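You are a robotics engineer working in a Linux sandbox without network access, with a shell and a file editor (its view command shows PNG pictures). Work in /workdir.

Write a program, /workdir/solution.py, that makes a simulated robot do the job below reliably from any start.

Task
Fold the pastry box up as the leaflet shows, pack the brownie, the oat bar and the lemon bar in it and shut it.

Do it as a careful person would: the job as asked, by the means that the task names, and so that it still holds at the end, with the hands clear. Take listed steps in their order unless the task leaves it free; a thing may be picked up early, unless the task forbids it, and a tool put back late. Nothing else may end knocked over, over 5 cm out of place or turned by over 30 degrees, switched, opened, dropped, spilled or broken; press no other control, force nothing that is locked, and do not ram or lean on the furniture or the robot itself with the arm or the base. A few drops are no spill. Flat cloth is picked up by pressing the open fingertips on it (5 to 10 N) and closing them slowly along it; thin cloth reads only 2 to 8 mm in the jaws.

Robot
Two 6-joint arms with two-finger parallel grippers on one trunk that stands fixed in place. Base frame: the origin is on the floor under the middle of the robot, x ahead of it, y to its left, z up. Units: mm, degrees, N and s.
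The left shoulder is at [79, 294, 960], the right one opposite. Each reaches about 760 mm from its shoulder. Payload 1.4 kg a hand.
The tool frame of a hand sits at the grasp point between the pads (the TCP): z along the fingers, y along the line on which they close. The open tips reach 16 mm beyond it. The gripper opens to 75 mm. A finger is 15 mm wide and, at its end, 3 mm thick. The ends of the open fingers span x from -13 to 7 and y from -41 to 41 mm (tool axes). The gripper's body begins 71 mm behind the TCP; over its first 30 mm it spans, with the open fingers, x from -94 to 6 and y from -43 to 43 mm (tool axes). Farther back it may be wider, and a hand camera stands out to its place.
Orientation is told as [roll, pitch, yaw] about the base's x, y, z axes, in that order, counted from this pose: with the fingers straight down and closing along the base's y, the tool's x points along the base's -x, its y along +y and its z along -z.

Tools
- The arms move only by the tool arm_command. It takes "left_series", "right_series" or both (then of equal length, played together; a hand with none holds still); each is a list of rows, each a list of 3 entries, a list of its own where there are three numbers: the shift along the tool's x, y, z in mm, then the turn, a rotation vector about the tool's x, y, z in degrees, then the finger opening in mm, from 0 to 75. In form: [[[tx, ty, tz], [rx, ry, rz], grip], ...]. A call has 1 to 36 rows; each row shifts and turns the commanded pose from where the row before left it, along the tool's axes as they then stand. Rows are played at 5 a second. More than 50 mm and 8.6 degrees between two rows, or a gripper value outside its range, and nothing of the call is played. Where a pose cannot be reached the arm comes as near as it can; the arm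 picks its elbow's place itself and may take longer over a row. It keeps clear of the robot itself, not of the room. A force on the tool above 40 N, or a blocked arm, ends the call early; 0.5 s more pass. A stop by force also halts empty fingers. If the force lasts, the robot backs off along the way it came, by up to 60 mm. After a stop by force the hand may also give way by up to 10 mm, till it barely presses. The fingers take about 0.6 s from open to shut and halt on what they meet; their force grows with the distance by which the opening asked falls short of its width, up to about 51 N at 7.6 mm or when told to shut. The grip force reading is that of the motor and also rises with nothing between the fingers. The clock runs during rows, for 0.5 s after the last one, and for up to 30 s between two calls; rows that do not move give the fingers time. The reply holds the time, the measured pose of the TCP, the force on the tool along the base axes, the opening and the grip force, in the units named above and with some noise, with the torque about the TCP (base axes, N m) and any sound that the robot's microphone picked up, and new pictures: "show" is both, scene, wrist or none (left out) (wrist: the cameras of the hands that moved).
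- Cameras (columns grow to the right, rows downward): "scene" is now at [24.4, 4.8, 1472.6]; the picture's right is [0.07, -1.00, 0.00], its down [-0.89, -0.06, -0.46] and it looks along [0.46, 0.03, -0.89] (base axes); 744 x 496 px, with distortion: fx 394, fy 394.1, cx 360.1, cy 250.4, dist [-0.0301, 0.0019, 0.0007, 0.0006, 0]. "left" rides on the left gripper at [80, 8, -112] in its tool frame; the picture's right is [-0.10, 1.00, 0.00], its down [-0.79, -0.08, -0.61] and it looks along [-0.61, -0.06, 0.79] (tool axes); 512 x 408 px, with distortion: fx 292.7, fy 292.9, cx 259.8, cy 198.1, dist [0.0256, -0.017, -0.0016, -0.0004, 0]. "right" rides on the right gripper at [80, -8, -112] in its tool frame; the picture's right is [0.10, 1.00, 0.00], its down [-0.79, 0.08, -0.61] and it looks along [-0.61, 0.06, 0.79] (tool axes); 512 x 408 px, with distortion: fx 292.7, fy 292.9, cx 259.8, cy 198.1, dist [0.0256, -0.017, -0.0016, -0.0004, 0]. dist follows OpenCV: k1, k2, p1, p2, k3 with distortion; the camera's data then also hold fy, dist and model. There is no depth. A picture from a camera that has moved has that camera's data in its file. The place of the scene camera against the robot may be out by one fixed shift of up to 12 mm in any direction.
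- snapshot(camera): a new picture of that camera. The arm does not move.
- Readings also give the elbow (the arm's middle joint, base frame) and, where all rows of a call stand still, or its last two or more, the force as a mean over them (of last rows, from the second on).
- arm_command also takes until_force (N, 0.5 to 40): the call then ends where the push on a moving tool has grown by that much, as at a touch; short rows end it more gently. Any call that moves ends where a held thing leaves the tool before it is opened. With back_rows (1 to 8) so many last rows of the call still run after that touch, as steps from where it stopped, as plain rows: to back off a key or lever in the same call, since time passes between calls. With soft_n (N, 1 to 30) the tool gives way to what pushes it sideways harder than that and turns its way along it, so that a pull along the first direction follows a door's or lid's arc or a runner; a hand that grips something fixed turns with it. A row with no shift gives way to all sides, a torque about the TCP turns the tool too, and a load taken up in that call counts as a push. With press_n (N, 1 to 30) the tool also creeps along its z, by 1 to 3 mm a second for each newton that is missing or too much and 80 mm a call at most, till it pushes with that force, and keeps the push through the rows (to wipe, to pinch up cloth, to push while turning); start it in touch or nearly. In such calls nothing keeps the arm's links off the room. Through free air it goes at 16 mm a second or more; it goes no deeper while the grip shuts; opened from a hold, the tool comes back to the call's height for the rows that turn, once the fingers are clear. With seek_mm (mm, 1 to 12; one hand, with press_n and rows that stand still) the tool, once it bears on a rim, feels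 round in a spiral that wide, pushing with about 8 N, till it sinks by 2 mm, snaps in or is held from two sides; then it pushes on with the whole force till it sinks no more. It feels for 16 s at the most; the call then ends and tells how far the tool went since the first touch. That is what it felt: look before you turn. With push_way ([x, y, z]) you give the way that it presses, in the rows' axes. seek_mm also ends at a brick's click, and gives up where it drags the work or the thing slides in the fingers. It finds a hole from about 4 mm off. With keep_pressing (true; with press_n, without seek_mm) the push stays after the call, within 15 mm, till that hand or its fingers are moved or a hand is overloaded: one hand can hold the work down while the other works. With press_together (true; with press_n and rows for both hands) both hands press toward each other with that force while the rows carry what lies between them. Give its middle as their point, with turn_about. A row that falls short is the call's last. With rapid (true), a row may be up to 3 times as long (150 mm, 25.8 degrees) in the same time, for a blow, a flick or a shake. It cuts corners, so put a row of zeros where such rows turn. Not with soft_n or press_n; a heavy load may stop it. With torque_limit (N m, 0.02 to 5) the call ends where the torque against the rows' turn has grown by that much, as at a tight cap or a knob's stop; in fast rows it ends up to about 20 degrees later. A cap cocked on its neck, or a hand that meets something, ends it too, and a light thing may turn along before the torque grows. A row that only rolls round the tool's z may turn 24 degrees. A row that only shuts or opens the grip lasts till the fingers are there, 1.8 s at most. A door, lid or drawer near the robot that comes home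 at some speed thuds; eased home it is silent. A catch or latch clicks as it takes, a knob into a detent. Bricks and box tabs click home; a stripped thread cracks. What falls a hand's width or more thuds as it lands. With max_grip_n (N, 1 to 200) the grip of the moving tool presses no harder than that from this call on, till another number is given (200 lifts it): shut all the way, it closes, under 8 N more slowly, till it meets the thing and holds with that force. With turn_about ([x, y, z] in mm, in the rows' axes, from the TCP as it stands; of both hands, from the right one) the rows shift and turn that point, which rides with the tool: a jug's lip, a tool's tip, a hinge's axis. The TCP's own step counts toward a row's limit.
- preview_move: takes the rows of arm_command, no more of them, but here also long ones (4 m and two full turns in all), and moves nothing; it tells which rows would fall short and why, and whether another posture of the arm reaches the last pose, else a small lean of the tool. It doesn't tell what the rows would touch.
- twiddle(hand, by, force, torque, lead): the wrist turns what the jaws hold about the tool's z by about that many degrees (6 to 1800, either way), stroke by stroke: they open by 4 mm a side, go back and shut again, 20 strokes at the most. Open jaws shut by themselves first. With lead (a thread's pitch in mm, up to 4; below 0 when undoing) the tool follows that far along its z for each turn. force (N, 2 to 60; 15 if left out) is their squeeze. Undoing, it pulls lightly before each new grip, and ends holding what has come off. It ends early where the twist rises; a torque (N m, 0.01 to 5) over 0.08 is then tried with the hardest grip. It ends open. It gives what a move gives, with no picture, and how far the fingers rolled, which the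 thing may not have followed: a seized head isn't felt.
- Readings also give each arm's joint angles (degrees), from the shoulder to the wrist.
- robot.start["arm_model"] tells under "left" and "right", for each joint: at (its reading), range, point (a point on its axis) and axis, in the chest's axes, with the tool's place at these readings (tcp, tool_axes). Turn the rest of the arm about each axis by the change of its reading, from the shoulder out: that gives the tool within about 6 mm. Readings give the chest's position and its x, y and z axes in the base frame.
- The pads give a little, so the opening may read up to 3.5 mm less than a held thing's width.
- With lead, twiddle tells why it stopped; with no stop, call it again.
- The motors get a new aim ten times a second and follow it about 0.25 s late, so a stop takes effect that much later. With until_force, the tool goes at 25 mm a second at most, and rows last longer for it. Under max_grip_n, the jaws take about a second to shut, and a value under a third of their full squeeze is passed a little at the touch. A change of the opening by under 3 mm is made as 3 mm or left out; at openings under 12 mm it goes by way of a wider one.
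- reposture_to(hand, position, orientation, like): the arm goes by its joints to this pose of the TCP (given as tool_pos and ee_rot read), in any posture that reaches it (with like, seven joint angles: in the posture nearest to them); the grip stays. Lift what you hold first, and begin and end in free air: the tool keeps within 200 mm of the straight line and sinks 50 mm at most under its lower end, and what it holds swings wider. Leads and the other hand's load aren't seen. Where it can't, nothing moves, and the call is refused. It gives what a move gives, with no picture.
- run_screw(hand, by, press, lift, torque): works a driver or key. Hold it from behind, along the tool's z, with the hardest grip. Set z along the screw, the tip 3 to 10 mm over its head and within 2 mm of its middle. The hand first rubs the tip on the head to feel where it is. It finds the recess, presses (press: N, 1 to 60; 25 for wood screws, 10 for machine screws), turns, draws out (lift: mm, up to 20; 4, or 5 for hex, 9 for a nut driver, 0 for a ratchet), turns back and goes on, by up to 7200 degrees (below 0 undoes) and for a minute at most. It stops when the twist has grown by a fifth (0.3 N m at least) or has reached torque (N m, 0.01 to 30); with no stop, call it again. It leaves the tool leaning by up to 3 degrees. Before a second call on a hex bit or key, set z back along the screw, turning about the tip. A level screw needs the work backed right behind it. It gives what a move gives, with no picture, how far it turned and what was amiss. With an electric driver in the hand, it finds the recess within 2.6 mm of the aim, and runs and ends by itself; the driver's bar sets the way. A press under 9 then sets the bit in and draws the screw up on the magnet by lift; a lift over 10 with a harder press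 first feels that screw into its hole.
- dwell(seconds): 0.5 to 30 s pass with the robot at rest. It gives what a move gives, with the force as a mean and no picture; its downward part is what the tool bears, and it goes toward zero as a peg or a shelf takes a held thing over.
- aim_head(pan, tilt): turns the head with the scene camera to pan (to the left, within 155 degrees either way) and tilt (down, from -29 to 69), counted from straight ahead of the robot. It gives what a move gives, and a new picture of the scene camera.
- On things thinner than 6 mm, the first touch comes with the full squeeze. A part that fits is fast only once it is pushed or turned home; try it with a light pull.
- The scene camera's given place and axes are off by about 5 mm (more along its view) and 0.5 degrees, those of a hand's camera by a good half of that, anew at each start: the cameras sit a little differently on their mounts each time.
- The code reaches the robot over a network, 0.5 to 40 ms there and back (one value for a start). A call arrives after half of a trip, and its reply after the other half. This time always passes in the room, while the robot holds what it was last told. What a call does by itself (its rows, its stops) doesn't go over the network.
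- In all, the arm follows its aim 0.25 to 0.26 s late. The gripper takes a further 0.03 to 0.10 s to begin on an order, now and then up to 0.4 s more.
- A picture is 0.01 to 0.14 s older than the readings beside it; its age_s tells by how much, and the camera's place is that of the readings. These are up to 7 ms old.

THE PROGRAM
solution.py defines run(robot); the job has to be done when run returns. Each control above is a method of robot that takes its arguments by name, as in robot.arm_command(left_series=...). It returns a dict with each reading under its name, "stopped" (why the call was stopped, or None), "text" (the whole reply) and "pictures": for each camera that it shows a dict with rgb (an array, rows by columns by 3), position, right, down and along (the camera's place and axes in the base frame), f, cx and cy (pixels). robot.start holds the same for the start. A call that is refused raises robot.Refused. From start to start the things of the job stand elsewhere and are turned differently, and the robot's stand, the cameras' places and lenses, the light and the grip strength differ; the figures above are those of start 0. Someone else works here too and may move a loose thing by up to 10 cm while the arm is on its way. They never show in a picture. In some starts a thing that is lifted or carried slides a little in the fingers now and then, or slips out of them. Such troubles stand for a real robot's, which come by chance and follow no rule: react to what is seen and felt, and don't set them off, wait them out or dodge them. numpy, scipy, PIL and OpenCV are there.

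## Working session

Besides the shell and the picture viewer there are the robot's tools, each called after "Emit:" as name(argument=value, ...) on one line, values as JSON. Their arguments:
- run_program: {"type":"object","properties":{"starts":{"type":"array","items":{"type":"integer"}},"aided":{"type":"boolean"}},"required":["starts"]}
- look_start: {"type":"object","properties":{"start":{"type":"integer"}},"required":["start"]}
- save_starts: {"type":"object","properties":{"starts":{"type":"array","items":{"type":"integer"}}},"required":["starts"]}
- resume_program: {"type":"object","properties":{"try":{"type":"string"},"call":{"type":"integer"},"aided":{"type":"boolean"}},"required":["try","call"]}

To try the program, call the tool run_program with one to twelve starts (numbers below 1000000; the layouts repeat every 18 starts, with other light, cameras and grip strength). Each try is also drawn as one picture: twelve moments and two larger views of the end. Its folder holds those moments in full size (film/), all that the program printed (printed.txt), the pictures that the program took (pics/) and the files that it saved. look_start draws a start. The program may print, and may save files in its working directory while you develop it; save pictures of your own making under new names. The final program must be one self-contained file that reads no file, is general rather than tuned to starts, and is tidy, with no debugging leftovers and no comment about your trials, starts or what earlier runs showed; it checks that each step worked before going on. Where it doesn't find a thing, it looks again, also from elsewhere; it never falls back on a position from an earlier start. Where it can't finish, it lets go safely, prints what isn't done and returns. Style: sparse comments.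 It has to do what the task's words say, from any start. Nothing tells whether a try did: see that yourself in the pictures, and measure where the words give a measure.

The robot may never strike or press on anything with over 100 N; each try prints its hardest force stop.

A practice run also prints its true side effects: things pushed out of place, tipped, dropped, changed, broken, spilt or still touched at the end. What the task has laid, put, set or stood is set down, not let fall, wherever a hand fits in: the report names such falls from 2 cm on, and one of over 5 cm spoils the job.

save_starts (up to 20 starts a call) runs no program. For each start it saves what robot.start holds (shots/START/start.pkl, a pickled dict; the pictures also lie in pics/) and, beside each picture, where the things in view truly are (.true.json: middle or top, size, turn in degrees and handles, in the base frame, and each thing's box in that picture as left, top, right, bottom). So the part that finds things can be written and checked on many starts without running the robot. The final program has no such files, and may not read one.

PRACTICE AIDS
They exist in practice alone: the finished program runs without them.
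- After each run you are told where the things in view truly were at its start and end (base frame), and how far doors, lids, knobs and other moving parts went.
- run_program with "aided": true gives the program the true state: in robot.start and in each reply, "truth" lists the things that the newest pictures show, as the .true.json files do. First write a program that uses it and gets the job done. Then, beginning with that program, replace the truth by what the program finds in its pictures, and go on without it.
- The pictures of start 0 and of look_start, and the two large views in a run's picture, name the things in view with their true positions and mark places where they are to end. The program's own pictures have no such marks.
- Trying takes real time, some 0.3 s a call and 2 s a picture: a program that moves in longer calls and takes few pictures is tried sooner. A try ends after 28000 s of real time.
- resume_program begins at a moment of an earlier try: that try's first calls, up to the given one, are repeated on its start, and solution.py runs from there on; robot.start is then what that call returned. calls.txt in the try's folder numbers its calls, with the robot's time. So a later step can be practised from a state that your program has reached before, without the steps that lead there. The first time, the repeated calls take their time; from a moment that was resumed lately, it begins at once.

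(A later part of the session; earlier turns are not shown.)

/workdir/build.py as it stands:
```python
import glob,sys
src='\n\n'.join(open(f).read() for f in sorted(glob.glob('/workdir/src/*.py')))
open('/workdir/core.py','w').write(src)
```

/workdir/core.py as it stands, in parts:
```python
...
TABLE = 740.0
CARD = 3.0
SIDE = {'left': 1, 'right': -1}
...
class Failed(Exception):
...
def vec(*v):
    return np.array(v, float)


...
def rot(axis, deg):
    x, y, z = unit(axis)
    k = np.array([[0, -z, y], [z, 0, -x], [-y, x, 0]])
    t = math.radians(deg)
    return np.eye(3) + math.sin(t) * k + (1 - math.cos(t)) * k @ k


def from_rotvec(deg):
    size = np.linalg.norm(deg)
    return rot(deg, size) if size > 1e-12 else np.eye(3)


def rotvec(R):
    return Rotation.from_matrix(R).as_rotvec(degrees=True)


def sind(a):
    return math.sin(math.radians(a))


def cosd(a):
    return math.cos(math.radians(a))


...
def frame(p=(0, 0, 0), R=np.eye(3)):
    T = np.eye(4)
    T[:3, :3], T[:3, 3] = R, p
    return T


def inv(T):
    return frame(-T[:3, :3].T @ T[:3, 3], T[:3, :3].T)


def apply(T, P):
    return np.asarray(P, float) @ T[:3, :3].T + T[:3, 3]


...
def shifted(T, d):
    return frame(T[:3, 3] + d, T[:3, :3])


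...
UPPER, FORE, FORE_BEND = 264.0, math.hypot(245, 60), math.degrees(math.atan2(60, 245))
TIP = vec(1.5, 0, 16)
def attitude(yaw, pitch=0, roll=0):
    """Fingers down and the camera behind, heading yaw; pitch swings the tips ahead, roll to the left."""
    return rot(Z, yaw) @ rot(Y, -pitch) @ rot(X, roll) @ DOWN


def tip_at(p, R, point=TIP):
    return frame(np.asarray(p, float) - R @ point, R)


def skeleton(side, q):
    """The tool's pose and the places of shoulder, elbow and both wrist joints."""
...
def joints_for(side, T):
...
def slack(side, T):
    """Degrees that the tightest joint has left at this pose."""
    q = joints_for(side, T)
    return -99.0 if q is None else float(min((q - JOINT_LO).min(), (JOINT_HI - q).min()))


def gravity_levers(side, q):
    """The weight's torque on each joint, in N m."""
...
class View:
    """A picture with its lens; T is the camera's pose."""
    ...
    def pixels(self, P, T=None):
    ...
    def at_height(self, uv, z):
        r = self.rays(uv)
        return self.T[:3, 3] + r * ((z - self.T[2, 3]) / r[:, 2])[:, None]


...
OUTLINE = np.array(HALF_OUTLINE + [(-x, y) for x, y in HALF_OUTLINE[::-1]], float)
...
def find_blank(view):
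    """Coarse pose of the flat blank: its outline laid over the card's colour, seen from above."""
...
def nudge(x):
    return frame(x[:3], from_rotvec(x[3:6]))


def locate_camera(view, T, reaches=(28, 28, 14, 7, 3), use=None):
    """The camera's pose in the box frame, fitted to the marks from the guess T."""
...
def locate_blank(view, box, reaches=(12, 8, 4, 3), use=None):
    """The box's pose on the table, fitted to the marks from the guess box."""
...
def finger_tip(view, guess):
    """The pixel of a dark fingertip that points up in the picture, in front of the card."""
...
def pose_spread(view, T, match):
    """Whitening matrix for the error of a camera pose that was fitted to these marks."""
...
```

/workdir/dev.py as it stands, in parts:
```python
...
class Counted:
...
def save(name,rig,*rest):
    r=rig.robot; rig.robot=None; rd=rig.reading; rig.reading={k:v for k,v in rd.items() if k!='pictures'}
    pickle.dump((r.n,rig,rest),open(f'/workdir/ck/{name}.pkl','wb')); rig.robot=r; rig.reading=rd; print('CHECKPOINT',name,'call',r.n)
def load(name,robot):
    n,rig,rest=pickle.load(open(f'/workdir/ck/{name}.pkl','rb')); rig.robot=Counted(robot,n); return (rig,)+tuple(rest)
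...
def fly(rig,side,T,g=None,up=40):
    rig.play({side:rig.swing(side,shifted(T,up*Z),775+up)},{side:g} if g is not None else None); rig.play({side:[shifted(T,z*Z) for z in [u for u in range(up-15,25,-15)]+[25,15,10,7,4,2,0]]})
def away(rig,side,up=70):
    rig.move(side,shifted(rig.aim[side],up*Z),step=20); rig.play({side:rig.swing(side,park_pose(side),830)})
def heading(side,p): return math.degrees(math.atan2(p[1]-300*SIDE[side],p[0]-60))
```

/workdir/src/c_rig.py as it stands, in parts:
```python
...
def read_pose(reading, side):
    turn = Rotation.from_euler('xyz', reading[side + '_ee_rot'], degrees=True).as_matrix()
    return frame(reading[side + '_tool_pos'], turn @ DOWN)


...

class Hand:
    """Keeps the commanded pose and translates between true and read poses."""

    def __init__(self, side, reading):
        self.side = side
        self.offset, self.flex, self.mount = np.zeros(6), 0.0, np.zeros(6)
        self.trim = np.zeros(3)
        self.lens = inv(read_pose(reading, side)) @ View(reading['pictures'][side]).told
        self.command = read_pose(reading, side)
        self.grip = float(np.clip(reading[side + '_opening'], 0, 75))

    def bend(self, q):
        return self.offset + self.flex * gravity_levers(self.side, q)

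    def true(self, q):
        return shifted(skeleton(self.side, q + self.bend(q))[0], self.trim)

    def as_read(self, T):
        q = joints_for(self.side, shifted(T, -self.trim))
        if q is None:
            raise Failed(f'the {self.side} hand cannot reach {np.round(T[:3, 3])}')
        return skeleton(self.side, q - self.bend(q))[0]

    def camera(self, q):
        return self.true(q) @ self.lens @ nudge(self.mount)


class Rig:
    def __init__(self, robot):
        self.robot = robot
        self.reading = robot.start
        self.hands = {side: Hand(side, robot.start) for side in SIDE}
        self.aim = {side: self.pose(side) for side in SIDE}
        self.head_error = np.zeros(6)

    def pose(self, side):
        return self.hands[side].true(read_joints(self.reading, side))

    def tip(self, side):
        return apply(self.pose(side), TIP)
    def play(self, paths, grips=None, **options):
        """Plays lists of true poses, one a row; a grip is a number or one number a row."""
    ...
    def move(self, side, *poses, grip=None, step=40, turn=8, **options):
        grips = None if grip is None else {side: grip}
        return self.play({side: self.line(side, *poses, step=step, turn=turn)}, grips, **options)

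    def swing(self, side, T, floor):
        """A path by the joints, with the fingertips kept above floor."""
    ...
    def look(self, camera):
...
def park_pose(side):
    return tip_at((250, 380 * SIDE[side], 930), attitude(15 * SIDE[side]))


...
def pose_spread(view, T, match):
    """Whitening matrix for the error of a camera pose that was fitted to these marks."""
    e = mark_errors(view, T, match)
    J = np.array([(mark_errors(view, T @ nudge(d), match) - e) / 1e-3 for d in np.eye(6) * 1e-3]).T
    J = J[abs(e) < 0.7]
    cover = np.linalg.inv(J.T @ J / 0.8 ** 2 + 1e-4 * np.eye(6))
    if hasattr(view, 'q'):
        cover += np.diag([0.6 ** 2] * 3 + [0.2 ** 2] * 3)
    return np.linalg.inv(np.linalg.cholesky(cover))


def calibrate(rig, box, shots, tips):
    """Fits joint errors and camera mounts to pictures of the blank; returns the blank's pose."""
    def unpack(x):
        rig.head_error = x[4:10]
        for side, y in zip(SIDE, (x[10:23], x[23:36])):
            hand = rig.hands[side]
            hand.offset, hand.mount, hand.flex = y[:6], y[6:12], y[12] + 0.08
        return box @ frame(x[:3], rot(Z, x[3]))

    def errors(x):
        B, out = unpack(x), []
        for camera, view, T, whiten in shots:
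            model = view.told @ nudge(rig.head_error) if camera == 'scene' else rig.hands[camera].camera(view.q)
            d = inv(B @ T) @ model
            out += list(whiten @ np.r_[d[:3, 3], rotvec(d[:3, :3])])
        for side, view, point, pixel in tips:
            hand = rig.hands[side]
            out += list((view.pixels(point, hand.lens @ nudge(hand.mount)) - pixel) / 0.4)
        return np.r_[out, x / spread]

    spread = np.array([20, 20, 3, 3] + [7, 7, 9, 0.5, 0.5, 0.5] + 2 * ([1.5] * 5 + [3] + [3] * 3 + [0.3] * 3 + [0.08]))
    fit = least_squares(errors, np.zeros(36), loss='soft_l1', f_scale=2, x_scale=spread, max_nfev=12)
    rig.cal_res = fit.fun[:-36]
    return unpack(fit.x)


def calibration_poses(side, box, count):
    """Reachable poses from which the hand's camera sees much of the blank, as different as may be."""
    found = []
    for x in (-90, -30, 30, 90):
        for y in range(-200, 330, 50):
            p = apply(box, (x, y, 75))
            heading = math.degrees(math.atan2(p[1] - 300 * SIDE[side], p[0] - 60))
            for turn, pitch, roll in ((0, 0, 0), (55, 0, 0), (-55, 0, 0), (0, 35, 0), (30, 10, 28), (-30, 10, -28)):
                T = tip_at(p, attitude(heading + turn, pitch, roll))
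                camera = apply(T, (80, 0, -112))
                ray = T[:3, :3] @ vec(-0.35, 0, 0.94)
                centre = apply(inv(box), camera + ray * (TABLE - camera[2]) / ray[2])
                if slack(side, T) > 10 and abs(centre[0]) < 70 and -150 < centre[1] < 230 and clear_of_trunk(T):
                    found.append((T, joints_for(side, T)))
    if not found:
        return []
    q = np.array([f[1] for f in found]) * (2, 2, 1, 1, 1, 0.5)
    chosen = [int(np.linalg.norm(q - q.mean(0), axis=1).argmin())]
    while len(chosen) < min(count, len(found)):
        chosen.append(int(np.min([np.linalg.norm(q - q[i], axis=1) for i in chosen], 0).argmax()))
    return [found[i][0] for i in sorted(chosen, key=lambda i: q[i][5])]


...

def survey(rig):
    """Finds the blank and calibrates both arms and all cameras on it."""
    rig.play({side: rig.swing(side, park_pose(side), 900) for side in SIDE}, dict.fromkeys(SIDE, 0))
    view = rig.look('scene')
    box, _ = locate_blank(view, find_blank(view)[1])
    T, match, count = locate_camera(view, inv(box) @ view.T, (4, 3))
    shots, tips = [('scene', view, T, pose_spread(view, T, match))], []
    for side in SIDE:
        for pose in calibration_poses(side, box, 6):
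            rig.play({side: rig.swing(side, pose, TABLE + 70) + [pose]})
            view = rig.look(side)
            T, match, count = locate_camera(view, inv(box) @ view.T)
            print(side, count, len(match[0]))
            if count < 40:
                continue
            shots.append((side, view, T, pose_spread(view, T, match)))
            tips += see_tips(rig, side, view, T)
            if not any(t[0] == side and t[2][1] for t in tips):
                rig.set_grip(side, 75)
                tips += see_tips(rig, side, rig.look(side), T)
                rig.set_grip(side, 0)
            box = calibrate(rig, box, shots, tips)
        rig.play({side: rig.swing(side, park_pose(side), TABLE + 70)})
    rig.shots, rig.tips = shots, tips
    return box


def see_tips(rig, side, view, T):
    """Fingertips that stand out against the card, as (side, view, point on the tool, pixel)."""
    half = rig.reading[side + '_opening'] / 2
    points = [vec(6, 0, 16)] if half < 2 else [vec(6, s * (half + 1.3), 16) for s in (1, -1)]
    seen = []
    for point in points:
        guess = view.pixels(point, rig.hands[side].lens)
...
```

```bash
cd /workdir && cat > ana2.py <<'EOF'
import sys; sys.path.insert(0,'/workdir')
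from dev import *
import core
np.set_printoptions(precision=2,suppress=True,linewidth=200)
def skel(side,q,L):
    s=SIDE[side]
    out = vec(cosd(q[0]), -s * sind(q[0]), 0); across = vec(-out[1], out[0], 0)
    shoulder = vec(60, 300 * s, 960) + (20+L[0]) * out + L[5]*across
    elbow = shoulder + (UPPER+L[1]) * (out * sind(q[1]) + Z * cosd(q[1]))
    a = q[1] + q[2] - FORE_BEND
    wrist = elbow + (FORE+L[2]) * (out * sind(a) + Z * cosd(a))
    a = q[1] + q[2] + q[3]
    link = out * sind(a) + Z * cosd(a); x0 = out * cosd(a) - Z * sind(a)
    z = link * sind(q[4]) - s * across * cosd(q[4]); y0 = link * s * cosd(q[4]) + across * sind(q[4])
    x = x0 * cosd(q[5]) - s * y0 * sind(q[5]); y = s * x0 * sind(q[5]) + y0 * cosd(q[5])
    knuckle = wrist + (74+L[3]) * link
    return frame(knuckle + 44 * x + (166.3+L[4]) * z, np.array([x, y, z]).T)
data=[]
for s in (17,3):
    B,out,lens,sv=pickle.load(open(f'ck/ana{s}.pkl','rb'))
    for side in SIDE:
        data.append((s,side,B,lens[side],[(v.q,T,pose_spread(v,T,m),d,rd) for cam,v,T,m,c,d,rd in out if cam==side]))
groups=dict(off=(6,2.),mount_t=(3,3.),mount_r=(3,0.4),flex=(1,0.3),flexj=(4,0.3),base_t=(3,5.),base_r=(2,1.),L=(6,3.),gain=(6,0.02),back=(6,0.3),sin=(12,1.0))
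def fit(s,side,B,lens,shots,use,verbose=False):
    names=[k for k in groups if k in use]
    spread=np.concatenate([[groups[k][1]]*groups[k][0] for k in names])
    def unpack(x):
        p={k:np.zeros(groups[k][0]) for k in groups}; i=0
        for k in names: p[k]=x[i:i+groups[k][0]]; i+=groups[k][0]
        return p
    def res(x,raw=False):
        p=unpack(x); o=[]
        for q,T,W,d,rd in shots:
            g=gravity_levers(side,q)
            qq=q+p['off']+p['flex'][0]*g+np.r_[0,p['flexj'],0]*g+p['gain']*(q-vec(30,30,90,45,90,0))+p['back']*d+p['sin'][:6]*np.sin(np.radians(q))+p['sin'][6:]*np.cos(np.radians(q))
            c=vec(60,300*SIDE[side],960)
            M=frame(c)@frame(p['base_t'],from_rotvec(np.r_[p['base_r'],0]))@frame(-c)@skel(side,qq,p['L'])@lens@nudge(np.r_[p['mount_t'],p['mount_r']])
            e=inv(B@T)@M; e=np.r_[e[:3,3],rotvec(e[:3,:3])]
            o.append(e if raw else W@e)
        return np.array(o) if raw else np.r_[np.concatenate(o),x/spread]
    f=least_squares(res,np.zeros(len(spread)),x_scale=spread,max_nfev=10)
    r=res(f.x,True)
    print(s,side,'cost %.1f'%(2*f.cost),'rms',np.sqrt((r**2).mean(0)), {k:np.round(v,3 if k=='gain' else 2).tolist() for k,v in unpack(f.x).items() if k in use} if verbose else '')
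if __name__=='__main__':
  base=['off','mount_t','mount_r']
  for extra in ([],['flex'],['flexj'],['base_t'],['base_t','base_r'],['L'],['gain'],['back'],['sin']):
    print(extra)
    for d in data: fit(*d,base+extra,verbose=True)
EOF
python3 ana2.py
```

```text
[]
17 left cost 109.4 rms [0.57 0.84 0.87 0.25 0.15 0.18] {'off': [0.61, 0.13, 0.23, -0.84, 0.56, -3.35], 'mount_t': [-0.28, 0.73, -9.9], 'mount_r': [0.07, 0.04, 0.21]}
17 right cost 689.1 rms [2.59 2.61 1.47 0.34 0.43 0.33] {'off': [-1.35, 3.09, -2.88, 3.61, 0.19, -1.55], 'mount_t': [-0.51, 5.51, -4.68], 'mount_r': [-0.05, 0.48, 0.31]}
3 left cost 784.4 rms [1.99 2.84 2.27 0.32 0.26 0.13] {'off': [-1.27, 0.87, -1.03, 2.2, -1.47, 1.24], 'mount_t': [0.92, -0.84, 1.83], 'mount_r': [0.09, -0.29, -0.33]}
3 right cost 229.0 rms [1.32 0.89 1.4  0.26 0.17 0.15] {'off': [-1.07, 1.61, -1.92, 2.88, 1.92, -0.27], 'mount_t': [6.19, 0.37, -5.24], 'mount_r': [0.07, 0.98, 0.44]}
['flex']
17 left cost 97.7 rms [0.64 0.75 0.87 0.23 0.15 0.15] {'off': [0.62, -0.31, 0.13, -0.81, 0.56, -3.35], 'mount_t': [-0.15, 0.59, -9.59], 'mount_r': [0.11, 0.03, 0.19], 'flex': [0.04]}
17 right cost 504.5 rms [2.6  1.49 1.44 0.36 0.4  0.3 ] {'off': [-1.37, 5.92, -2.48, 3.72, 0.16, -1.57], 'mount_t': [-0.42, 7.49, -6.97], 'mount_r': [-0.34, 0.43, 0.27], 'flex': [-0.2]}
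3 left cost 783.0 rms [1.98 2.82 2.29 0.32 0.26 0.13] {'off': [-1.27, 1.02, -0.99, 2.2, -1.47, 1.24], 'mount_t': [0.9, -0.78, 1.75], 'mount_r': [0.07, -0.29, -0.33], 'flex': [-0.01]}
3 right cost 223.2 rms [1.42 0.94 1.36 0.2  0.18 0.17] {'off': [-1.15, 0.67, -1.9, 3.02, 1.95, -0.31], 'mount_t': [6.99, -1.2, -3.45], 'mount_r': [0.09, 1.05, 0.46], 'flex': [0.05]}
['flexj']
17 left cost 87.2 rms [0.63 0.7  0.86 0.19 0.15 0.14] {'off': [0.64, -0.47, 0.31, -0.52, 0.61, -3.32], 'mount_t': [-0.15, -0.3, -9.13], 'mount_r': [0.06, 0.0, 0.17], 'flexj': [0.06, -0.06, 0.47, 0.01]}
17 right cost 460.9 rms [2.61 1.39 1.18 0.31 0.4  0.3 ] {'off': [-1.37, 6.15, -6.86, 3.57, 0.15, -1.58], 'mount_t': [-0.44, 7.91, -6.72], 'mount_r': [-0.27, 0.43, 0.27], 'flexj': [-0.24, 0.78, -0.38, -0.03]}
3 left cost 592.0 rms [1.98 2.42 1.67 0.28 0.23 0.19] {'off': [-1.23, 1.18, -3.36, 2.45, -1.49, 1.28], 'mount_t': [1.16, -2.16, 2.5], 'mount_r': [0.18, -0.26, -0.32], 'flexj': [-0.05, 0.49, 0.41, -1.26]}
3 right cost 190.1 rms [1.49 0.81 1.2  0.16 0.22 0.18] {'off': [-0.88, 1.54, -4.64, 2.08, 1.3, -0.2], 'mount_t': [4.06, 1.12, -2.77], 'mount_r': [0.09, 0.35, 0.06], 'flexj': [-0.05, 0.72, 0.49, 0.01]}
['base_t']
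17 left cost 88.4 rms [0.56 0.64 0.81 0.22 0.15 0.14] {'off': [0.41, 0.34, -0.02, -0.85, 0.65, -3.54], 'mount_t': [0.09, 0.12, -9.14], 'mount_r': [0.09, -0.04, 0.13], 'base_t': [-1.9, -0.96, 1.39]}
17 right cost 109.0 rms [0.76 1.1  0.66 0.37 0.21 0.11] {'off': [0.06, 0.78, -0.74, 4.13, 0.05, -0.27], 'mount_t': [-0.17, 2.91, 0.07], 'mount_r': [-0.22, 0.09, 0.06], 'base_t': [13.98, -1.87, -3.28]}
3 left cost 167.0 rms [0.93 0.77 0.84 0.37 0.22 0.19] {'off': [-0.35, 0.16, 0.77, 1.23, -1.88, 2.13], 'mount_t': [-1.09, -2.18, -1.42], 'mount_r': [-0.0, 0.05, -0.02], 'base_t': [11.15, 5.1, 0.97]}
3 right cost 109.6 rms [0.86 0.58 0.55 0.24 0.14 0.17] {'off': [0.06, 0.86, -0.39, 2.44, 2.07, 0.67], 'mount_t': [5.35, -2.05, -3.71], 'mount_r': [-0.16, 0.59, 0.23], 'base_t': [9.68, -1.17, 3.4]}
['base_t', 'base_r']
17 left cost 63.2 rms [0.47 0.48 0.65 0.16 0.1  0.12] {'off': [0.38, 0.48, -0.07, -0.76, 0.4, -3.54], 'mount_t': [0.54, 0.27, -9.36], 'mount_r': [0.12, -0.13, 0.05], 'base_t': [-2.33, -1.38, 0.38], 'base_r': [0.25, -0.42]}
17 right cost 86.2 rms [0.71 1.23 0.39 0.35 0.17 0.1 ] {'off': [0.05, 1.16, -0.76, 4.14, -0.32, -0.2], 'mount_t': [-0.2, 3.06, 0.17], 'mount_r': [-0.21, 0.05, 0.04], 'base_t': [13.88, -2.07, -3.55], 'base_r': [0.07, -0.55]}
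3 left cost 76.9 rms [0.76 0.39 0.55 0.18 0.15 0.12] {'off': [-0.39, 0.7, 0.57, 1.44, -2.17, 2.14], 'mount_t': [-0.21, -1.58, -1.4], 'mount_r': [0.17, -0.08, -0.17], 'base_t': [9.79, 4.41, -0.89], 'base_r': [0.26, -0.89]}
3 right cost 70.0 rms [0.77 0.57 0.53 0.14 0.16 0.06] {'off': [0.29, 1.12, 0.04, 2.61, 1.55, 1.13], 'mount_t': [4.17, -0.22, -2.2], 'mount_r': [-0.21, 0.49, 0.23], 'base_t': [10.35, -1.9, -0.05], 'base_r': [0.31, -1.0]}
['L']
17 left cost 81.3 rms [0.78 0.54 0.84 0.21 0.15 0.13] {'off': [0.34, 0.3, -0.01, -0.85, 0.7, -3.6], 'mount_t': [0.2, -1.64, -6.58], 'mount_r': [0.08, -0.09, 0.1], 'L': [-0.84, 0.0, -0.73, 0.2, -4.21, -2.27]}
17 right cost 328.6 rms [2.04 1.45 1.2  0.37 0.22 0.11] {'off': [-0.16, 3.73, -3.34, 3.63, 0.07, -0.42], 'mount_t': [0.88, 5.12, -2.61], 'mount_r': [-0.12, 0.17, 0.06], 'L': [2.16, -7.06, 3.74, -5.3, -5.21, -11.04]}
3 left cost 402.7 rms [1.54 2.24 1.09 0.31 0.29 0.15] {'off': [-1.5, 1.26, -0.83, 1.67, -1.28, 1.03], 'mount_t': [1.43, -5.44, 2.32], 'mount_r': [0.01, -0.43, -0.46], 'L': [3.51, -3.31, 1.1, -14.72, 5.16, -2.48]}
3 right cost 197.8 rms [0.95 0.84 1.33 0.26 0.13 0.12] {'off': [-0.71, 1.66, -1.17, 2.27, 1.92, -0.05], 'mount_t': [3.71, -0.38, -4.59], 'mount_r': [-0.06, 0.76, 0.41], 'L': [7.22, -2.92, -0.43, -3.39, -3.4, -0.52]}
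['gain']
17 left cost 87.9 rms [0.67 0.71 0.86 0.2  0.15 0.15] {'off': [0.62, -0.11, 0.41, -0.76, 0.61, -3.33], 'mount_t': [-0.13, 0.37, -9.4], 'mount_r': [0.11, -0.01, 0.16], 'gain': [0.0, 0.001, -0.005, -0.01, 0.002, 0.0]}
17 right cost 395.4 rms [2.23 1.07 1.16 0.31 0.44 0.3 ] {'off': [-1.0, 4.59, -2.97, 2.91, 0.2, -1.56], 'mount_t': [-0.67, 9.97, -8.68], 'mount_r': [-0.33, 0.46, 0.3], 'gain': [-0.016, -0.041, -0.012, 0.003, -0.001, -0.0]}
3 left cost 508.6 rms [1.48 2.55 1.2  0.36 0.32 0.24] {'off': [-1.3, 1.31, -1.24, 1.89, -1.42, 1.37], 'mount_t': [1.29, -0.84, -0.99], 'mount_r': [0.21, -0.33, -0.39], 'gain': [-0.016, -0.012, -0.005, -0.008, 0.021, -0.004]}
3 right cost 211.1 rms [1.34 0.98 1.28 0.25 0.2  0.18] {'off': [-0.8, 1.46, -1.29, 2.22, 1.55, -0.22], 'mount_t': [4.73, 1.28, -3.89], 'mount_r': [0.01, 0.59, 0.21], 'gain': [-0.005, -0.014, -0.014, -0.014, 0.001, 0.003]}
['back']
17 left cost 106.8 rms [0.55 0.86 0.86 0.24 0.15 0.17] {'off': [0.61, 0.13, 0.23, -0.84, 0.56, -3.35], 'mount_t': [-0.28, 0.73, -9.9], 'mount_r': [0.07, 0.04, 0.21], 'back': [-0.02, -0.02, 0.01, -0.0, -0.03, -0.05]}
17 right cost 683.0 rms [2.58 2.61 1.47 0.34 0.42 0.32] {'off': [-1.35, 3.09, -2.88, 3.61, 0.19, -1.55], 'mount_t': [-0.51, 5.51, -4.68], 'mount_r': [-0.05, 0.48, 0.31], 'back': [-0.04, -0.03, 0.0, -0.01, -0.03, -0.03]}
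3 left cost 777.2 rms [1.98 2.84 2.27 0.32 0.25 0.11] {'off': [-1.27, 0.87, -1.03, 2.2, -1.47, 1.24], 'mount_t': [0.92, -0.83, 1.83], 'mount_r': [0.09, -0.29, -0.33], 'back': [-0.06, -0.02, 0.01, -0.01, -0.02, -0.03]}
3 right cost 223.3 rms [1.3  0.86 1.4  0.26 0.16 0.15] {'off': [-1.07, 1.61, -1.92, 2.88, 1.92, -0.27], 'mount_t': [6.19, 0.38, -5.25], 'mount_r': [0.07, 0.98, 0.44], 'back': [-0.04, -0.03, -0.01, -0.0, -0.03, -0.02]}
['sin']
17 left cost 86.4 rms [0.69 0.7  0.86 0.19 0.14 0.14] {'off': [0.6, -0.36, 0.74, -1.18, 0.69, -3.27], 'mount_t': [-0.09, 0.37, -9.35], 'mount_r': [0.15, -0.0, 0.16], 'sin': [0.05, 0.13, -0.36, -0.12, -0.09, 0.02, 0.01, 0.19, 0.43, 0.75, -0.14, -0.07]}
17 right cost 388.0 rms [2.08 1.05 1.11 0.31 0.42 0.34] {'off': [0.61, 4.68, -2.95, 2.38, 0.16, -1.27], 'mount_t': [-0.67, 9.88, -8.58], 'mount_r': [-0.35, 0.44, 0.31], 'sin': [-2.12, -2.09, -0.08, 0.57, 0.04, -0.02, -0.52, 1.09, 0.65, 0.42, 0.05, -0.35]}
3 left cost 484.2 rms [1.31 2.52 1.13 0.38 0.31 0.2 ] {'off': [-0.39, 1.71, -1.9, 3.5, -0.26, 2.04], 'mount_t': [1.16, -1.33, -0.55], 'mount_r': [0.18, -0.3, -0.39], 'sin': [-1.1, -0.56, 0.52, -1.25, -1.26, -0.24, -0.47, -0.18, -0.08, -0.97, -1.18, -0.89]}
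3 right cost 184.0 rms [1.19 0.91 1.18 0.18 0.18 0.17] {'off': [-0.43, 2.06, -2.36, 0.17, 1.13, -0.12], 'mount_t': [4.14, 0.95, -3.6], 'mount_r': [-0.19, 0.43, 0.12], 'sin': [-0.52, -0.54, 0.87, 1.4, 0.28, 0.17, -0.03, -0.38, 0.26, 2.6, -0.05, -0.06]}
```

```bash
cd /workdir && cat > ana3.py <<'EOF'
from ana2 import *
groups['base_t']=(3,10.); groups['base_r']=(2,0.7); groups['mount_t']=(3,4.)
base=['off','mount_t','mount_r','base_t']
for extra in (['flex'],['flexj'],['base_r'],['base_r','flex'],['base_r','flexj'],['L'],['gain'],['base_r','flex','back']):
    print(extra)
    for d in data: fit(*d,base+extra,verbose=True)
EOF
python3 ana3.py
```

```text
['flex']
17 left cost 75.6 rms [0.6  0.6  0.75 0.2  0.16 0.13] {'off': [0.39, -0.31, -0.13, -0.62, 0.68, -3.56], 'mount_t': [0.23, 0.62, -9.49], 'mount_r': [0.1, -0.06, 0.12], 'flex': [0.04], 'base_t': [-1.6, -1.45, -0.56]}
17 right cost 101.6 rms [0.75 1.12 0.68 0.36 0.2  0.11] {'off': [0.08, 1.11, -0.67, 4.04, 0.05, -0.25], 'mount_t': [-0.16, 2.89, 0.07], 'mount_r': [-0.23, 0.08, 0.05], 'flex': [-0.02], 'base_t': [13.98, -2.16, -2.46]}
3 left cost 145.4 rms [0.9  0.85 0.73 0.34 0.22 0.18] {'off': [-0.37, -0.73, 0.51, 1.59, -1.87, 2.1], 'mount_t': [-0.93, -1.85, -1.61], 'mount_r': [0.02, 0.07, -0.03], 'flex': [0.06], 'base_t': [11.48, 4.65, -1.44]}
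3 right cost 78.7 rms [0.75 0.59 0.47 0.13 0.12 0.16] {'off': [0.12, -1.66, -0.33, 2.94, 2.13, 0.64], 'mount_t': [5.82, -2.68, -1.57], 'mount_r': [-0.03, 0.57, 0.31], 'flex': [0.11], 'base_t': [10.89, -0.58, -1.82]}
['flexj']
17 left cost 62.8 rms [0.59 0.56 0.69 0.14 0.15 0.11] {'off': [0.38, -0.31, -0.38, -0.41, 0.74, -3.56], 'mount_t': [0.27, -0.25, -8.94], 'mount_r': [0.05, -0.1, 0.09], 'flexj': [0.05, 0.06, 0.43, -0.01], 'base_t': [-1.88, -1.55, -0.25]}
17 right cost 84.7 rms [0.75 0.97 0.65 0.29 0.19 0.12] {'off': [0.06, 0.26, -2.08, 4.05, 0.08, -0.27], 'mount_t': [-0.27, 1.07, 2.52], 'mount_r': [-0.3, 0.1, 0.07], 'flexj': [0.01, 0.36, 0.42, 0.01], 'base_t': [14.32, -1.19, -1.72]}
3 left cost 118.7 rms [0.83 0.88 0.62 0.24 0.2  0.18] {'off': [-0.4, -0.75, 0.24, 1.83, -1.84, 2.07], 'mount_t': [-0.73, -2.64, -1.11], 'mount_r': [0.07, 0.05, -0.05], 'flexj': [0.07, 0.05, 0.43, -0.62], 'base_t': [10.79, 4.42, -1.4]}
3 right cost 74.8 rms [0.72 0.57 0.51 0.12 0.12 0.16] {'off': [0.14, -0.94, -1.54, 2.49, 1.9, 0.63], 'mount_t': [4.72, -1.99, -1.4], 'mount_r': [-0.11, 0.36, 0.18], 'flexj': [0.06, 0.39, 0.25, -0.0], 'base_t': [10.23, -0.24, -0.39]}
['base_r']
17 left cost 58.9 rms [0.46 0.48 0.65 0.16 0.1  0.12] {'off': [0.38, 0.47, -0.06, -0.76, 0.4, -3.53], 'mount_t': [0.56, 0.32, -9.43], 'mount_r': [0.12, -0.13, 0.06], 'base_t': [-2.31, -1.42, 0.32], 'base_r': [0.25, -0.41]}
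17 right cost 79.7 rms [0.7  1.25 0.39 0.35 0.17 0.09] {'off': [0.06, 1.17, -0.81, 4.19, -0.32, -0.19], 'mount_t': [-0.19, 3.22, -0.0], 'mount_r': [-0.21, 0.05, 0.03], 'base_t': [13.96, -2.19, -3.94], 'base_r': [0.07, -0.54]}
3 left cost 74.0 rms [0.77 0.39 0.55 0.18 0.14 0.12] {'off': [-0.39, 0.69, 0.58, 1.43, -2.17, 2.15], 'mount_t': [-0.25, -1.61, -1.42], 'mount_r': [0.17, -0.08, -0.16], 'base_t': [9.88, 4.46, -0.84], 'base_r': [0.26, -0.88]}
3 right cost 66.5 rms [0.8  0.58 0.52 0.15 0.16 0.06] {'off': [0.28, 1.07, 0.06, 2.59, 1.55, 1.06], 'mount_t': [4.6, -0.64, -1.99], 'mount_r': [-0.21, 0.45, 0.27], 'base_t': [10.55, -2.0, 0.54], 'base_r': [0.27, -0.96]}
['base_r', 'flex']
17 left cost 56.3 rms [0.47 0.46 0.62 0.16 0.11 0.12] {'off': [0.37, 0.12, -0.13, -0.64, 0.44, -3.54], 'mount_t': [0.58, 0.62, -9.59], 'mount_r': [0.13, -0.13, 0.06], 'flex': [0.03], 'base_t': [-2.12, -1.61, -0.76], 'base_r': [0.2, -0.41]}
17 right cost 77.2 rms [0.71 1.26 0.43 0.32 0.16 0.09] {'off': [0.08, 1.97, -0.61, 3.92, -0.33, -0.17], 'mount_t': [-0.19, 2.93, 0.27], 'mount_r': [-0.25, 0.04, 0.03], 'flex': [-0.04], 'base_t': [13.75, -2.61, -1.54], 'base_r': [0.11, -0.6]}
3 left cost 66.7 rms [0.7  0.36 0.47 0.19 0.14 0.12] {'off': [-0.39, 0.11, 0.41, 1.65, -2.12, 2.14], 'mount_t': [-0.24, -1.38, -1.56], 'mount_r': [0.19, -0.05, -0.14], 'flex': [0.04], 'base_t': [10.18, 4.3, -2.39], 'base_r': [0.17, -0.89]}
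3 right cost 57.1 rms [0.72 0.52 0.48 0.1  0.15 0.06] {'off': [0.3, -0.59, -0.02, 2.92, 1.7, 1.01], 'mount_t': [4.58, -0.69, -1.38], 'mount_r': [-0.11, 0.48, 0.3], 'flex': [0.07], 'base_t': [11.1, -1.27, -3.25], 'base_r': [0.25, -0.79]}
['base_r', 'flexj']
17 left cost 45.4 rms [0.45 0.41 0.53 0.11 0.1  0.1 ] {'off': [0.37, -0.04, -0.14, -0.3, 0.49, -3.53], 'mount_t': [0.61, -0.23, -9.04], 'mount_r': [0.07, -0.16, 0.03], 'flexj': [0.04, -0.03, 0.45, 0.11], 'base_t': [-2.29, -1.65, -0.94], 'base_r': [0.2, -0.39]}
17 right cost 68.1 rms [0.7  1.12 0.41 0.27 0.15 0.1 ] {'off': [0.06, 1.11, -1.63, 3.98, -0.25, -0.2], 'mount_t': [-0.27, 1.58, 2.05], 'mount_r': [-0.3, 0.07, 0.05], 'flexj': [-0.01, 0.24, 0.31, 0.01], 'base_t': [14.05, -1.79, -1.39], 'base_r': [0.08, -0.5]}
3 left cost 49.4 rms [0.64 0.34 0.44 0.11 0.12 0.1 ] {'off': [-0.44, 0.48, -0.27, 1.7, -2.08, 2.09], 'mount_t': [-0.01, -2.42, -0.7], 'mount_r': [0.13, -0.08, -0.17], 'flexj': [0.02, 0.16, 0.3, 0.15], 'base_t': [9.56, 3.89, -0.91], 'base_r': [0.17, -0.91]}
3 right cost 56.7 rms [0.72 0.52 0.49 0.1  0.14 0.06] {'off': [0.3, -0.45, -0.25, 2.79, 1.6, 0.99], 'mount_t': [4.26, -0.77, -1.13], 'mount_r': [-0.17, 0.37, 0.22], 'flexj': [0.07, 0.12, 0.23, 0.0], 'base_t': [10.91, -1.2, -2.78], 'base_r': [0.27, -0.78]}
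['L']
17 left cost 65.7 rms [0.68 0.55 0.68 0.19 0.16 0.12] {'off': [0.23, 0.19, -0.75, -0.03, 0.76, -3.7], 'mount_t': [0.42, -1.25, -7.2], 'mount_r': [0.09, -0.13, 0.07], 'base_t': [-1.57, -1.36, -5.51], 'L': [-1.07, 1.49, -1.91, -0.9, -2.78, -1.36]}
17 right cost 96.1 rms [0.69 0.99 0.67 0.37 0.2  0.11] {'off': [0.06, 1.24, -1.06, 3.97, 0.06, -0.27], 'mount_t': [-0.15, 3.42, -0.17], 'mount_r': [-0.2, 0.09, 0.06], 'base_t': [14.31, -0.56, -2.61], 'L': [-0.37, -2.44, -0.26, -1.28, -1.25, -0.54]}
3 left cost 140.7 rms [0.82 0.87 0.79 0.35 0.22 0.15] {'off': [-0.61, 0.39, 0.15, 1.57, -1.71, 1.88], 'mount_t': [-0.54, -2.24, -1.01], 'mount_r': [0.02, -0.08, -0.14], 'base_t': [10.52, 4.54, -1.62], 'L': [-1.28, -0.33, -0.25, -2.6, 0.32, -1.71]}
3 right cost 97.1 rms [0.78 0.59 0.46 0.24 0.13 0.16] {'off': [0.01, 0.9, -0.06, 2.04, 2.09, 0.51], 'mount_t': [4.17, -1.83, -2.4], 'mount_r': [-0.15, 0.56, 0.35], 'base_t': [11.52, -1.3, 5.23], 'L': [-1.06, -0.73, 0.13, -0.23, -0.44, 3.44]}
['gain']
17 left cost 62.0 rms [0.62 0.57 0.64 0.16 0.15 0.1 ] {'off': [0.37, -0.28, -0.06, -0.08, 0.74, -3.56], 'mount_t': [0.28, 0.72, -9.67], 'mount_r': [0.05, -0.1, 0.09], 'base_t': [-1.69, -1.69, -3.14], 'gain': [-0.002, 0.005, -0.005, -0.013, 0.001, -0.0]}
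17 right cost 82.5 rms [0.76 0.96 0.68 0.28 0.18 0.11] {'off': [0.03, 0.3, -0.4, 4.26, 0.09, -0.28], 'mount_t': [-0.3, 2.68, 0.25], 'mount_r': [-0.32, 0.11, 0.08], 'base_t': [14.63, -0.58, -5.29], 'gain': [0.001, -0.008, -0.012, -0.014, 0.001, -0.001]}
3 left cost 109.0 rms [0.75 0.9  0.61 0.23 0.15 0.18] {'off': [-0.42, -0.42, 0.57, 1.81, -1.83, 2.08], 'mount_t': [-0.67, -1.56, -2.36], 'mount_r': [0.3, 0.02, -0.07], 'base_t': [10.64, 4.3, -3.5], 'gain': [-0.001, 0.005, -0.005, -0.01, 0.016, -0.001]}
3 right cost 86.1 rms [0.84 0.64 0.55 0.15 0.14 0.13] {'off': [-0.13, -0.04, 0.59, 2.18, 1.99, 0.55], 'mount_t': [5.16, -2.7, -2.99], 'mount_r': [-0.22, 0.48, 0.26], 'base_t': [10.72, 1.56, 1.73], 'gain': [0.006, -0.005, -0.013, -0.009, 0.001, 0.0]}
['base_r', 'flex', 'back']
17 left cost 53.7 rms [0.44 0.49 0.61 0.15 0.11 0.12] {'off': [0.37, 0.12, -0.13, -0.64, 0.44, -3.54], 'mount_t': [0.58, 0.62, -9.59], 'mount_r': [0.13, -0.13, 0.06], 'flex': [0.03], 'base_t': [-2.12, -1.61, -0.77], 'base_r': [0.2, -0.41], 'back': [-0.02, -0.02, 0.01, -0.0, -0.03, -0.05]}
17 right cost 70.8 rms [0.67 1.27 0.41 0.32 0.15 0.08] {'off': [0.08, 1.96, -0.61, 3.92, -0.33, -0.17], 'mount_t': [-0.19, 2.95, 0.26], 'mount_r': [-0.24, 0.04, 0.03], 'flex': [-0.04], 'base_t': [13.75, -2.61, -1.57], 'base_r': [0.11, -0.6], 'back': [-0.04, -0.03, 0.0, -0.01, -0.03, -0.03]}
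3 left cost 59.4 rms [0.67 0.34 0.48 0.19 0.11 0.1 ] {'off': [-0.39, 0.11, 0.41, 1.65, -2.12, 2.14], 'mount_t': [-0.24, -1.38, -1.56], 'mount_r': [0.19, -0.05, -0.14], 'flex': [0.04], 'base_t': [10.18, 4.3, -2.4], 'base_r': [0.17, -0.89], 'back': [-0.06, -0.02, 0.0, -0.01, -0.02, -0.03]}
3 right cost 51.4 rms [0.7  0.48 0.48 0.1  0.13 0.05] {'off': [0.31, -0.59, -0.03, 2.92, 1.7, 1.01], 'mount_t': [4.51, -0.55, -1.49], 'mount_r': [-0.11, 0.48, 0.3], 'flex': [0.07], 'base_t': [11.1, -1.23, -3.43], 'base_r': [0.25, -0.79], 'back': [-0.04, -0.03, -0.01, -0.0, -0.03, -0.02]}
```

```bash
cd /workdir && python3 - <<'EOF'
import re
s=open('src/c_rig.py').read()
a=s.index('class Hand:'); b=s.index('class Rig:')
s=s[:a]+'''class Hand:
    """Keeps the commanded pose and translates between true and read poses."""
    # Unknowns: joint offsets, joint give under weight, the arm's base, the camera's mount.
    USUAL = np.array([0] * 6 + [0.03, 0.12, 0.32, 0.05] + [0, 0, 0, 0.15, -0.5] + [0] * 6, float)
    SPREAD = np.array([1, 1, 1, 2.5, 2.5, 2.5] + [0.05, 0.12, 0.12, 0.15] + [14, 12, 5, 0.4, 0.5]
                      + [3, 3, 5, 0.3, 0.3, 0.3])

    def __init__(self, side, reading):
        self.side = side
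        self.lens = inv(read_pose(reading, side)) @ View(reading['pictures'][side]).told
        self.command = read_pose(reading, side)
        self.grip = float(np.clip(reading[side + '_opening'], 0, 75))
        self.adopt(np.zeros(len(self.SPREAD)))

    def adopt(self, x):
        self.errors = x
        x = x + self.USUAL
        root = frame((60, 300 * SIDE[self.side], 960))
        self.offset, self.flex = x[:6], np.r_[0, x[6:10], 0]
        self.base = root @ nudge(np.r_[x[10:15], 0]) @ inv(root)
        self.mount = self.lens @ nudge(x[15:])

    def bend(self, q):
        return self.offset + self.flex * gravity_levers(self.side, q)

    def true(self, q):
        return self.base @ skeleton(self.side, q + self.bend(q))[0]

    def as_read(self, T):
        q = joints_for(self.side, inv(self.base) @ T)
        if q is None:
            raise Failed(f'the {self.side} hand cannot reach {np.round(T[:3, 3])}')
        return skeleton(self.side, q - self.bend(q - self.bend(q)))[0]

    def camera(self, q):
        return self.true(q) @ self.mount


'''+s[b:]
a=s.index('def calibrate('); b=s.index('def calibration_poses')
s=s[:a]+'''def calibrate(hand, shots, tips):
    """Fits the arm's errors to camera poses (joints, pose, whitening) and fingertips (view, point, pixel)."""
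    def errors(x):
        hand.adopt(x)
        out = []
        for q, T, whiten in shots:
            d = inv(T) @ hand.camera(q)
            out += list(whiten @ np.r_[d[:3, 3], rotvec(d[:3, :3])])
        for view, point, pixel in tips:
            out += list((view.pixels(point, hand.mount) - pixel) / 0.8)
        return np.r_[out, x / hand.SPREAD]

    fit = least_squares(errors, hand.errors, loss='soft_l1', f_scale=3, x_scale=hand.SPREAD, max_nfev=8)
    hand.adopt(fit.x)
    return fit.fun


def calibrate_head(rig, view):
    """Fits the scene camera's error and the blank's place to one picture of the blank."""
    box, count = locate_blank(view, find_blank(view)[1])
    T, match, count = locate_camera(view, inv(box) @ view.T, (4, 3))
    if count < 120:
        return None
    whiten = pose_spread(view, T, match)

    def errors(x):
        d = inv(box @ frame((x[0], x[1], 0), rot(Z, x[2])) @ T) @ view.told @ nudge(x[3:])
        return np.r_[whiten @ np.r_[d[:3, 3], rotvec(d[:3, :3])], x[3:] / (7, 7, 9, 0.5, 0.5, 0.5)]

    x = least_squares(errors, np.zeros(9)).x
    rig.head_error = x[3:]
    return box @ frame((x[0], x[1], 0), rot(Z, x[2]))


'''+s[b:]
a=s.index('def survey(')
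s=s[:a]+'''def survey(rig):
    """Finds the blank and calibrates both arms and all cameras on it."""
    rig.play({side: rig.swing(side, park_pose(side), 900) for side in SIDE}, dict.fromkeys(SIDE, 0))
    box = calibrate_head(rig, rig.look('scene'))
    for side, hand in rig.hands.items():
        shots, tips = [], []
        for i, pose in enumerate(calibration_poses(side, box, 9)):
            rig.play({side: rig.swing(side, pose, TABLE + 70) + [pose]}, {side: 75 * (i % 2)})
            view = rig.look(side)
            T, match, count = locate_camera(view, inv(box) @ view.T)
            if count < 60:
                continue
            shots.append((view.q, box @ T, pose_spread(view, T, match)))
            view.T = T
            tips += see_tips(hand, view, rig.reading[side + '_opening'])
            hand.fit = calibrate(hand, shots, tips)
        hand.shots, hand.tips = shots, tips
        rig.play({side: rig.swing(side, park_pose(side), TABLE + 70)}, {side: 0})
    return box


def see_tips(hand, view, opening):
    """Fingertips that stand out against the card, in a view placed in the box frame."""
    points = [vec(6, 0, 16)] if opening < 4 else [vec(6, s * (opening / 2 + 1.3), 16) for s in (1, -1)]
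    seen = []
    for point in points:
        guess = view.pixels(point, hand.lens)
        x, y, _ = view.at_height(guess, CARD)[0]
        pixel = finger_tip(view, guess)
        if pixel is not None and cv2.pointPolygonTest(OUTLINE.astype(np.float32), (x, y), True) > 18:
            seen.append((view, point, pixel))
    return seen
'''
s=s.replace("cover += np.diag([0.6 ** 2] * 3 + [0.2 ** 2] * 3)","cover += np.diag([0.45 ** 2] * 3 + [0.12 ** 2] * 3)")
open('src/c_rig.py','w').write(s)
EOF
python3 build.py
cat > solution.py <<'EOF'
import sys; sys.path.insert(0,'/workdir')
from dev import *
def run(robot):
    rig=Rig(Counted(robot))
    box=survey(rig)
    print('box',box[:3,3],math.degrees(math.atan2(box[1,0],box[0,0])))
    for side,h in rig.hands.items():
        n=len(h.shots); m=len(h.tips)
        print(side,n,m,'err',h.errors,'\n maxres',abs(h.fit[:6*n]).max().round(1),'tips',[(int(t[1][1]),) +tuple((0.8*r).round(1).tolist()) for t,r in zip(h.tips,h.fit[6*n:6*n+2*m].reshape(-1,2))])
    save('cal_%d_%d'%tuple(np.round(box[:2,3],-1)),rig,box)
    for side in SIDE:
        for (x,y,dy,pi) in ((0,-50,0,0),(60*SIDE[side],40,50,0),(-40,0,0,30)):
            p=apply(box,(x,y,3)); R=attitude(heading(side,p)+dy,pi)
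            pt=TIP if pi==0 else vec(-4,0,16)
            T=tip_at(p,R,pt)
            if slack(side,T)<3: continue
            fly(rig,side,shifted(T,3*Z),0)
            out=[]
            for dz in (2,0,-2,-4,-6):
                rig.play({side:[shifted(T,dz*Z)]*3})
                out.append(round(float(apply(rig.pose(side),pt)[2]-743),1))
            print(side,x,y,dy,pi,out,rig.reading[side+'_ft_force'])
            rig.move(side,shifted(T,50*Z),step=20)
        away(rig,side)
EOF
```

```text
(no output)
```

Emit:
run_program(starts=[17], aided=true)

```text
start 17: the program ran to its end; ended at 127 s after 84 calls; force stops 2, the hardest at 49 N; side effects: none; picture: runs/014_start17/film.png
truly, at the start (base frame, mm): pastry box middle [335.0, 117.0, 741.0], turned 45.0 degrees; brownie middle [464.0, -205.0, 752.0], turned 97.0 degrees; pastry box inside top [334.0, 118.0, 743.0], turned 45.0 degrees; oat bar middle [552.0, -158.0, 751.0], turned 122.0 degrees; lemon bar middle [673.0, -78.0, 750.0], turned -169.0 degrees; pastry box left side middle [250.0, 33.0, 741.0], turned to 0.0 degrees (shut 90.0, open 0.0); pastry box front wall middle [422.0, 28.0, 741.0], turned to -0.0 degrees (shut 90.0, open 0.0); pastry box left front ear middle [336.0, -54.0, 741.0], turned to -0.0 degrees (shut 90.0, open 0.0); pastry box wall top middle [444.0, 6.0, 741.0], turned to -0.0 degrees (shut 90.0, open 0.0); pastry box back wall middle [247.0, 205.0, 741.0], turned to -0.0 degrees (shut 90.0, open 0.0); pastry box right side middle [420.0, 200.0, 741.0], turned to 0.0 degrees (shut 90.0, open 0.0); pastry box left back ear middle [164.0, 120.0, 741.0], turned to 0.0 degrees (shut 90.0, open 0.0); pastry box inner wall middle [465.0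, -15.0, 741.0], turned to -0.0 degrees (shut 90.0, open 0.0); pastry box right front ear middle [506.0, 113.0, 741.0], turned to -0.0 degrees (shut 90.0, open 0.0); pastry box right back ear middle [333.0, 287.0, 741.0], turned to 0.0 degrees (shut 90.0, open 0.0); pastry box lid middle [164.0, 290.0, 741.0], turned to 0.0 degrees (shut 90.0, open 0.0)
truly, at the end (base frame, mm): pastry box middle [336.0, 118.0, 742.0], turned 45.0 degrees; brownie middle [464.0, -205.0, 752.0], turned 97.0 degrees; pastry box inside top [335.0, 119.0, 743.0], turned 45.0 degrees; oat bar middle [552.0, -158.0, 751.0], turned 122.0 degrees; lemon bar middle [673.0, -78.0, 750.0], turned -169.0 degrees; pastry box right lid wing middle [240.0, 370.0, 742.0], turned to 0.0 degrees (shut 90.0, open 0.0); pastry box lid middle [165.0, 290.0, 742.0], turned to -0.0 degrees (shut 90.0, open 0.0); pastry box right back ear middle [335.0, 288.0, 742.0], turned to 0.0 degrees (shut 90.0, open 0.0); box leaflet middle [479.0, 364.0, 873.0], turned -48.0 degrees; pastry box back wall middle [249.0, 206.0, 742.0], turned to 0.0 degrees (shut 90.0, open 0.0); espresso cup middle [272.0, 619.0, 768.0], turned -45.0 degrees; pastry box right side middle [421.0, 201.0, 742.0], turned to 0.0 degrees (shut 90.0, open 0.0); pastry box left back ear middle [165.0, 121.0, 742.0], turned to 0.0 degrees (shut 90.0, open 0.0); espresso cup middle [346.0, 693.0, 768.0], turned 25.0 degrees; pastry box left front ear middle [338.0, -53.0, 742.0], turned to 0.0 degrees (shut 90.0, open 0.0); pastry box left side middle [251.0, 34.0, 742.0], turned to 0.0 degrees (shut 90.0, open 0.0)
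truly, parts that move: pastry box left side turns from 90 (shut) to 0 (open) degrees: 0 at the start, 0 to 0 on the way, 0 at the end; pastry box front wall turns from 90 (shut) to 0 (open) degrees: -0 at the start, -0 to -0 on the way, 0 at the end; pastry box left front ear turns from 90 (shut) to 0 (open) degrees: -0 at the start, -0 to -0 on the way, 0 at the end; pastry box wall top turns from 90 (shut) to 0 (open) degrees: -0 at the start, -0 to -0 on the way, -0 at the end; pastry box back wall turns from 90 (shut) to 0 (open) degrees: -0 at the start, -0 to -0 on the way, 0 at the end; pastry box right side turns from 90 (shut) to 0 (open) degrees: 0 at the start, 0 to 0 on the way, 0 at the end; pastry box left back ear turns from 90 (shut) to 0 (open) degrees: 0 at the start, 0 to 0 on the way, 0 at the end; pastry box inner wall turns from 90 (shut) to 0 (open) degrees: -0 at the start, -0 to -0 on the way, -0 at the end
box [340.9 110.9 740. ] 44.68270857947784
left 9 11 err [ 0.2  0.1 -0.6 -0.3  0.6 -3.9 -0.  -0.1  0.1  0.1  3.3 -7.8  0.6  0.   0.4  0.1 -0.7 -8.1  0.1  0.  -0.1] 
 maxres 3.1 tips [(0, -0.2, 0.2), (-38, 0.7, -0.6), (0, -0.0, 0.4), (38, -1.0, -0.1), (-38, 0.6, -0.1), (0, -0.1, -0.0), (-38, 0.9, -0.3), (0, -0.1, 0.3), (38, -1.4, -0.5), (-38, 0.6, 0.5), (0, -0.3, 0.1)]
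right 9 10 err [ 0.1  0.1 -0.8  4.3 -0.5 -0.4 -0.   0.  -0.  -0.  22.2 -7.1 -4.3 -0.1 -0.1  0.4  2.   2.8 -0.2 -0.1  0.2] 
 maxres 2.1 tips [(0, 0.1, 0.1), (38, -0.4, -0.2), (-38, 0.6, -0.2), (38, -0.6, -0.2), (-38, 0.8, -0.3), (0, 0.5, 0.4), (38, -0.5, -0.1), (0, 0.0, 2.1), (38, -0.2, 0.0), (0, 0.3, 0.1)]
CHECKPOINT cal_340_110 call 40
left 0 -50 0 0 [3.1, 0.9, 0.5, 0.2, -0.3] [-0.1, 0.6, 10.7]
left 60 40 50 0 [2.8, 0.2, -0.2, -0.7, -1.0] [-1.2, 1.4, 16.4]
  [62] stopped stopped in row 3 (left hand): the force on the tool passed its limit at 47 N (the readings are from after the stop); the commanded pose is now the measured one
  [63] stopped stopped in row 2 (left hand): the force on the tool passed its limit at 49 N (the readings are from after the stop); the commanded pose is now the measured one
left -40 0 0 30 [4.1, 3.3, 0.6, 4.3, 4.8] [-3.1, 1.9, 9.9]
right -60 40 50 0 [3.2, 1.8, 1.0, 0.7, 0.4] [1.3, 3.5, 8.1]
right -40 0 0 30 [5.6, 4.9, 4.4, 4.0, 3.2] [-5.1, -7.9, 24.3]
```

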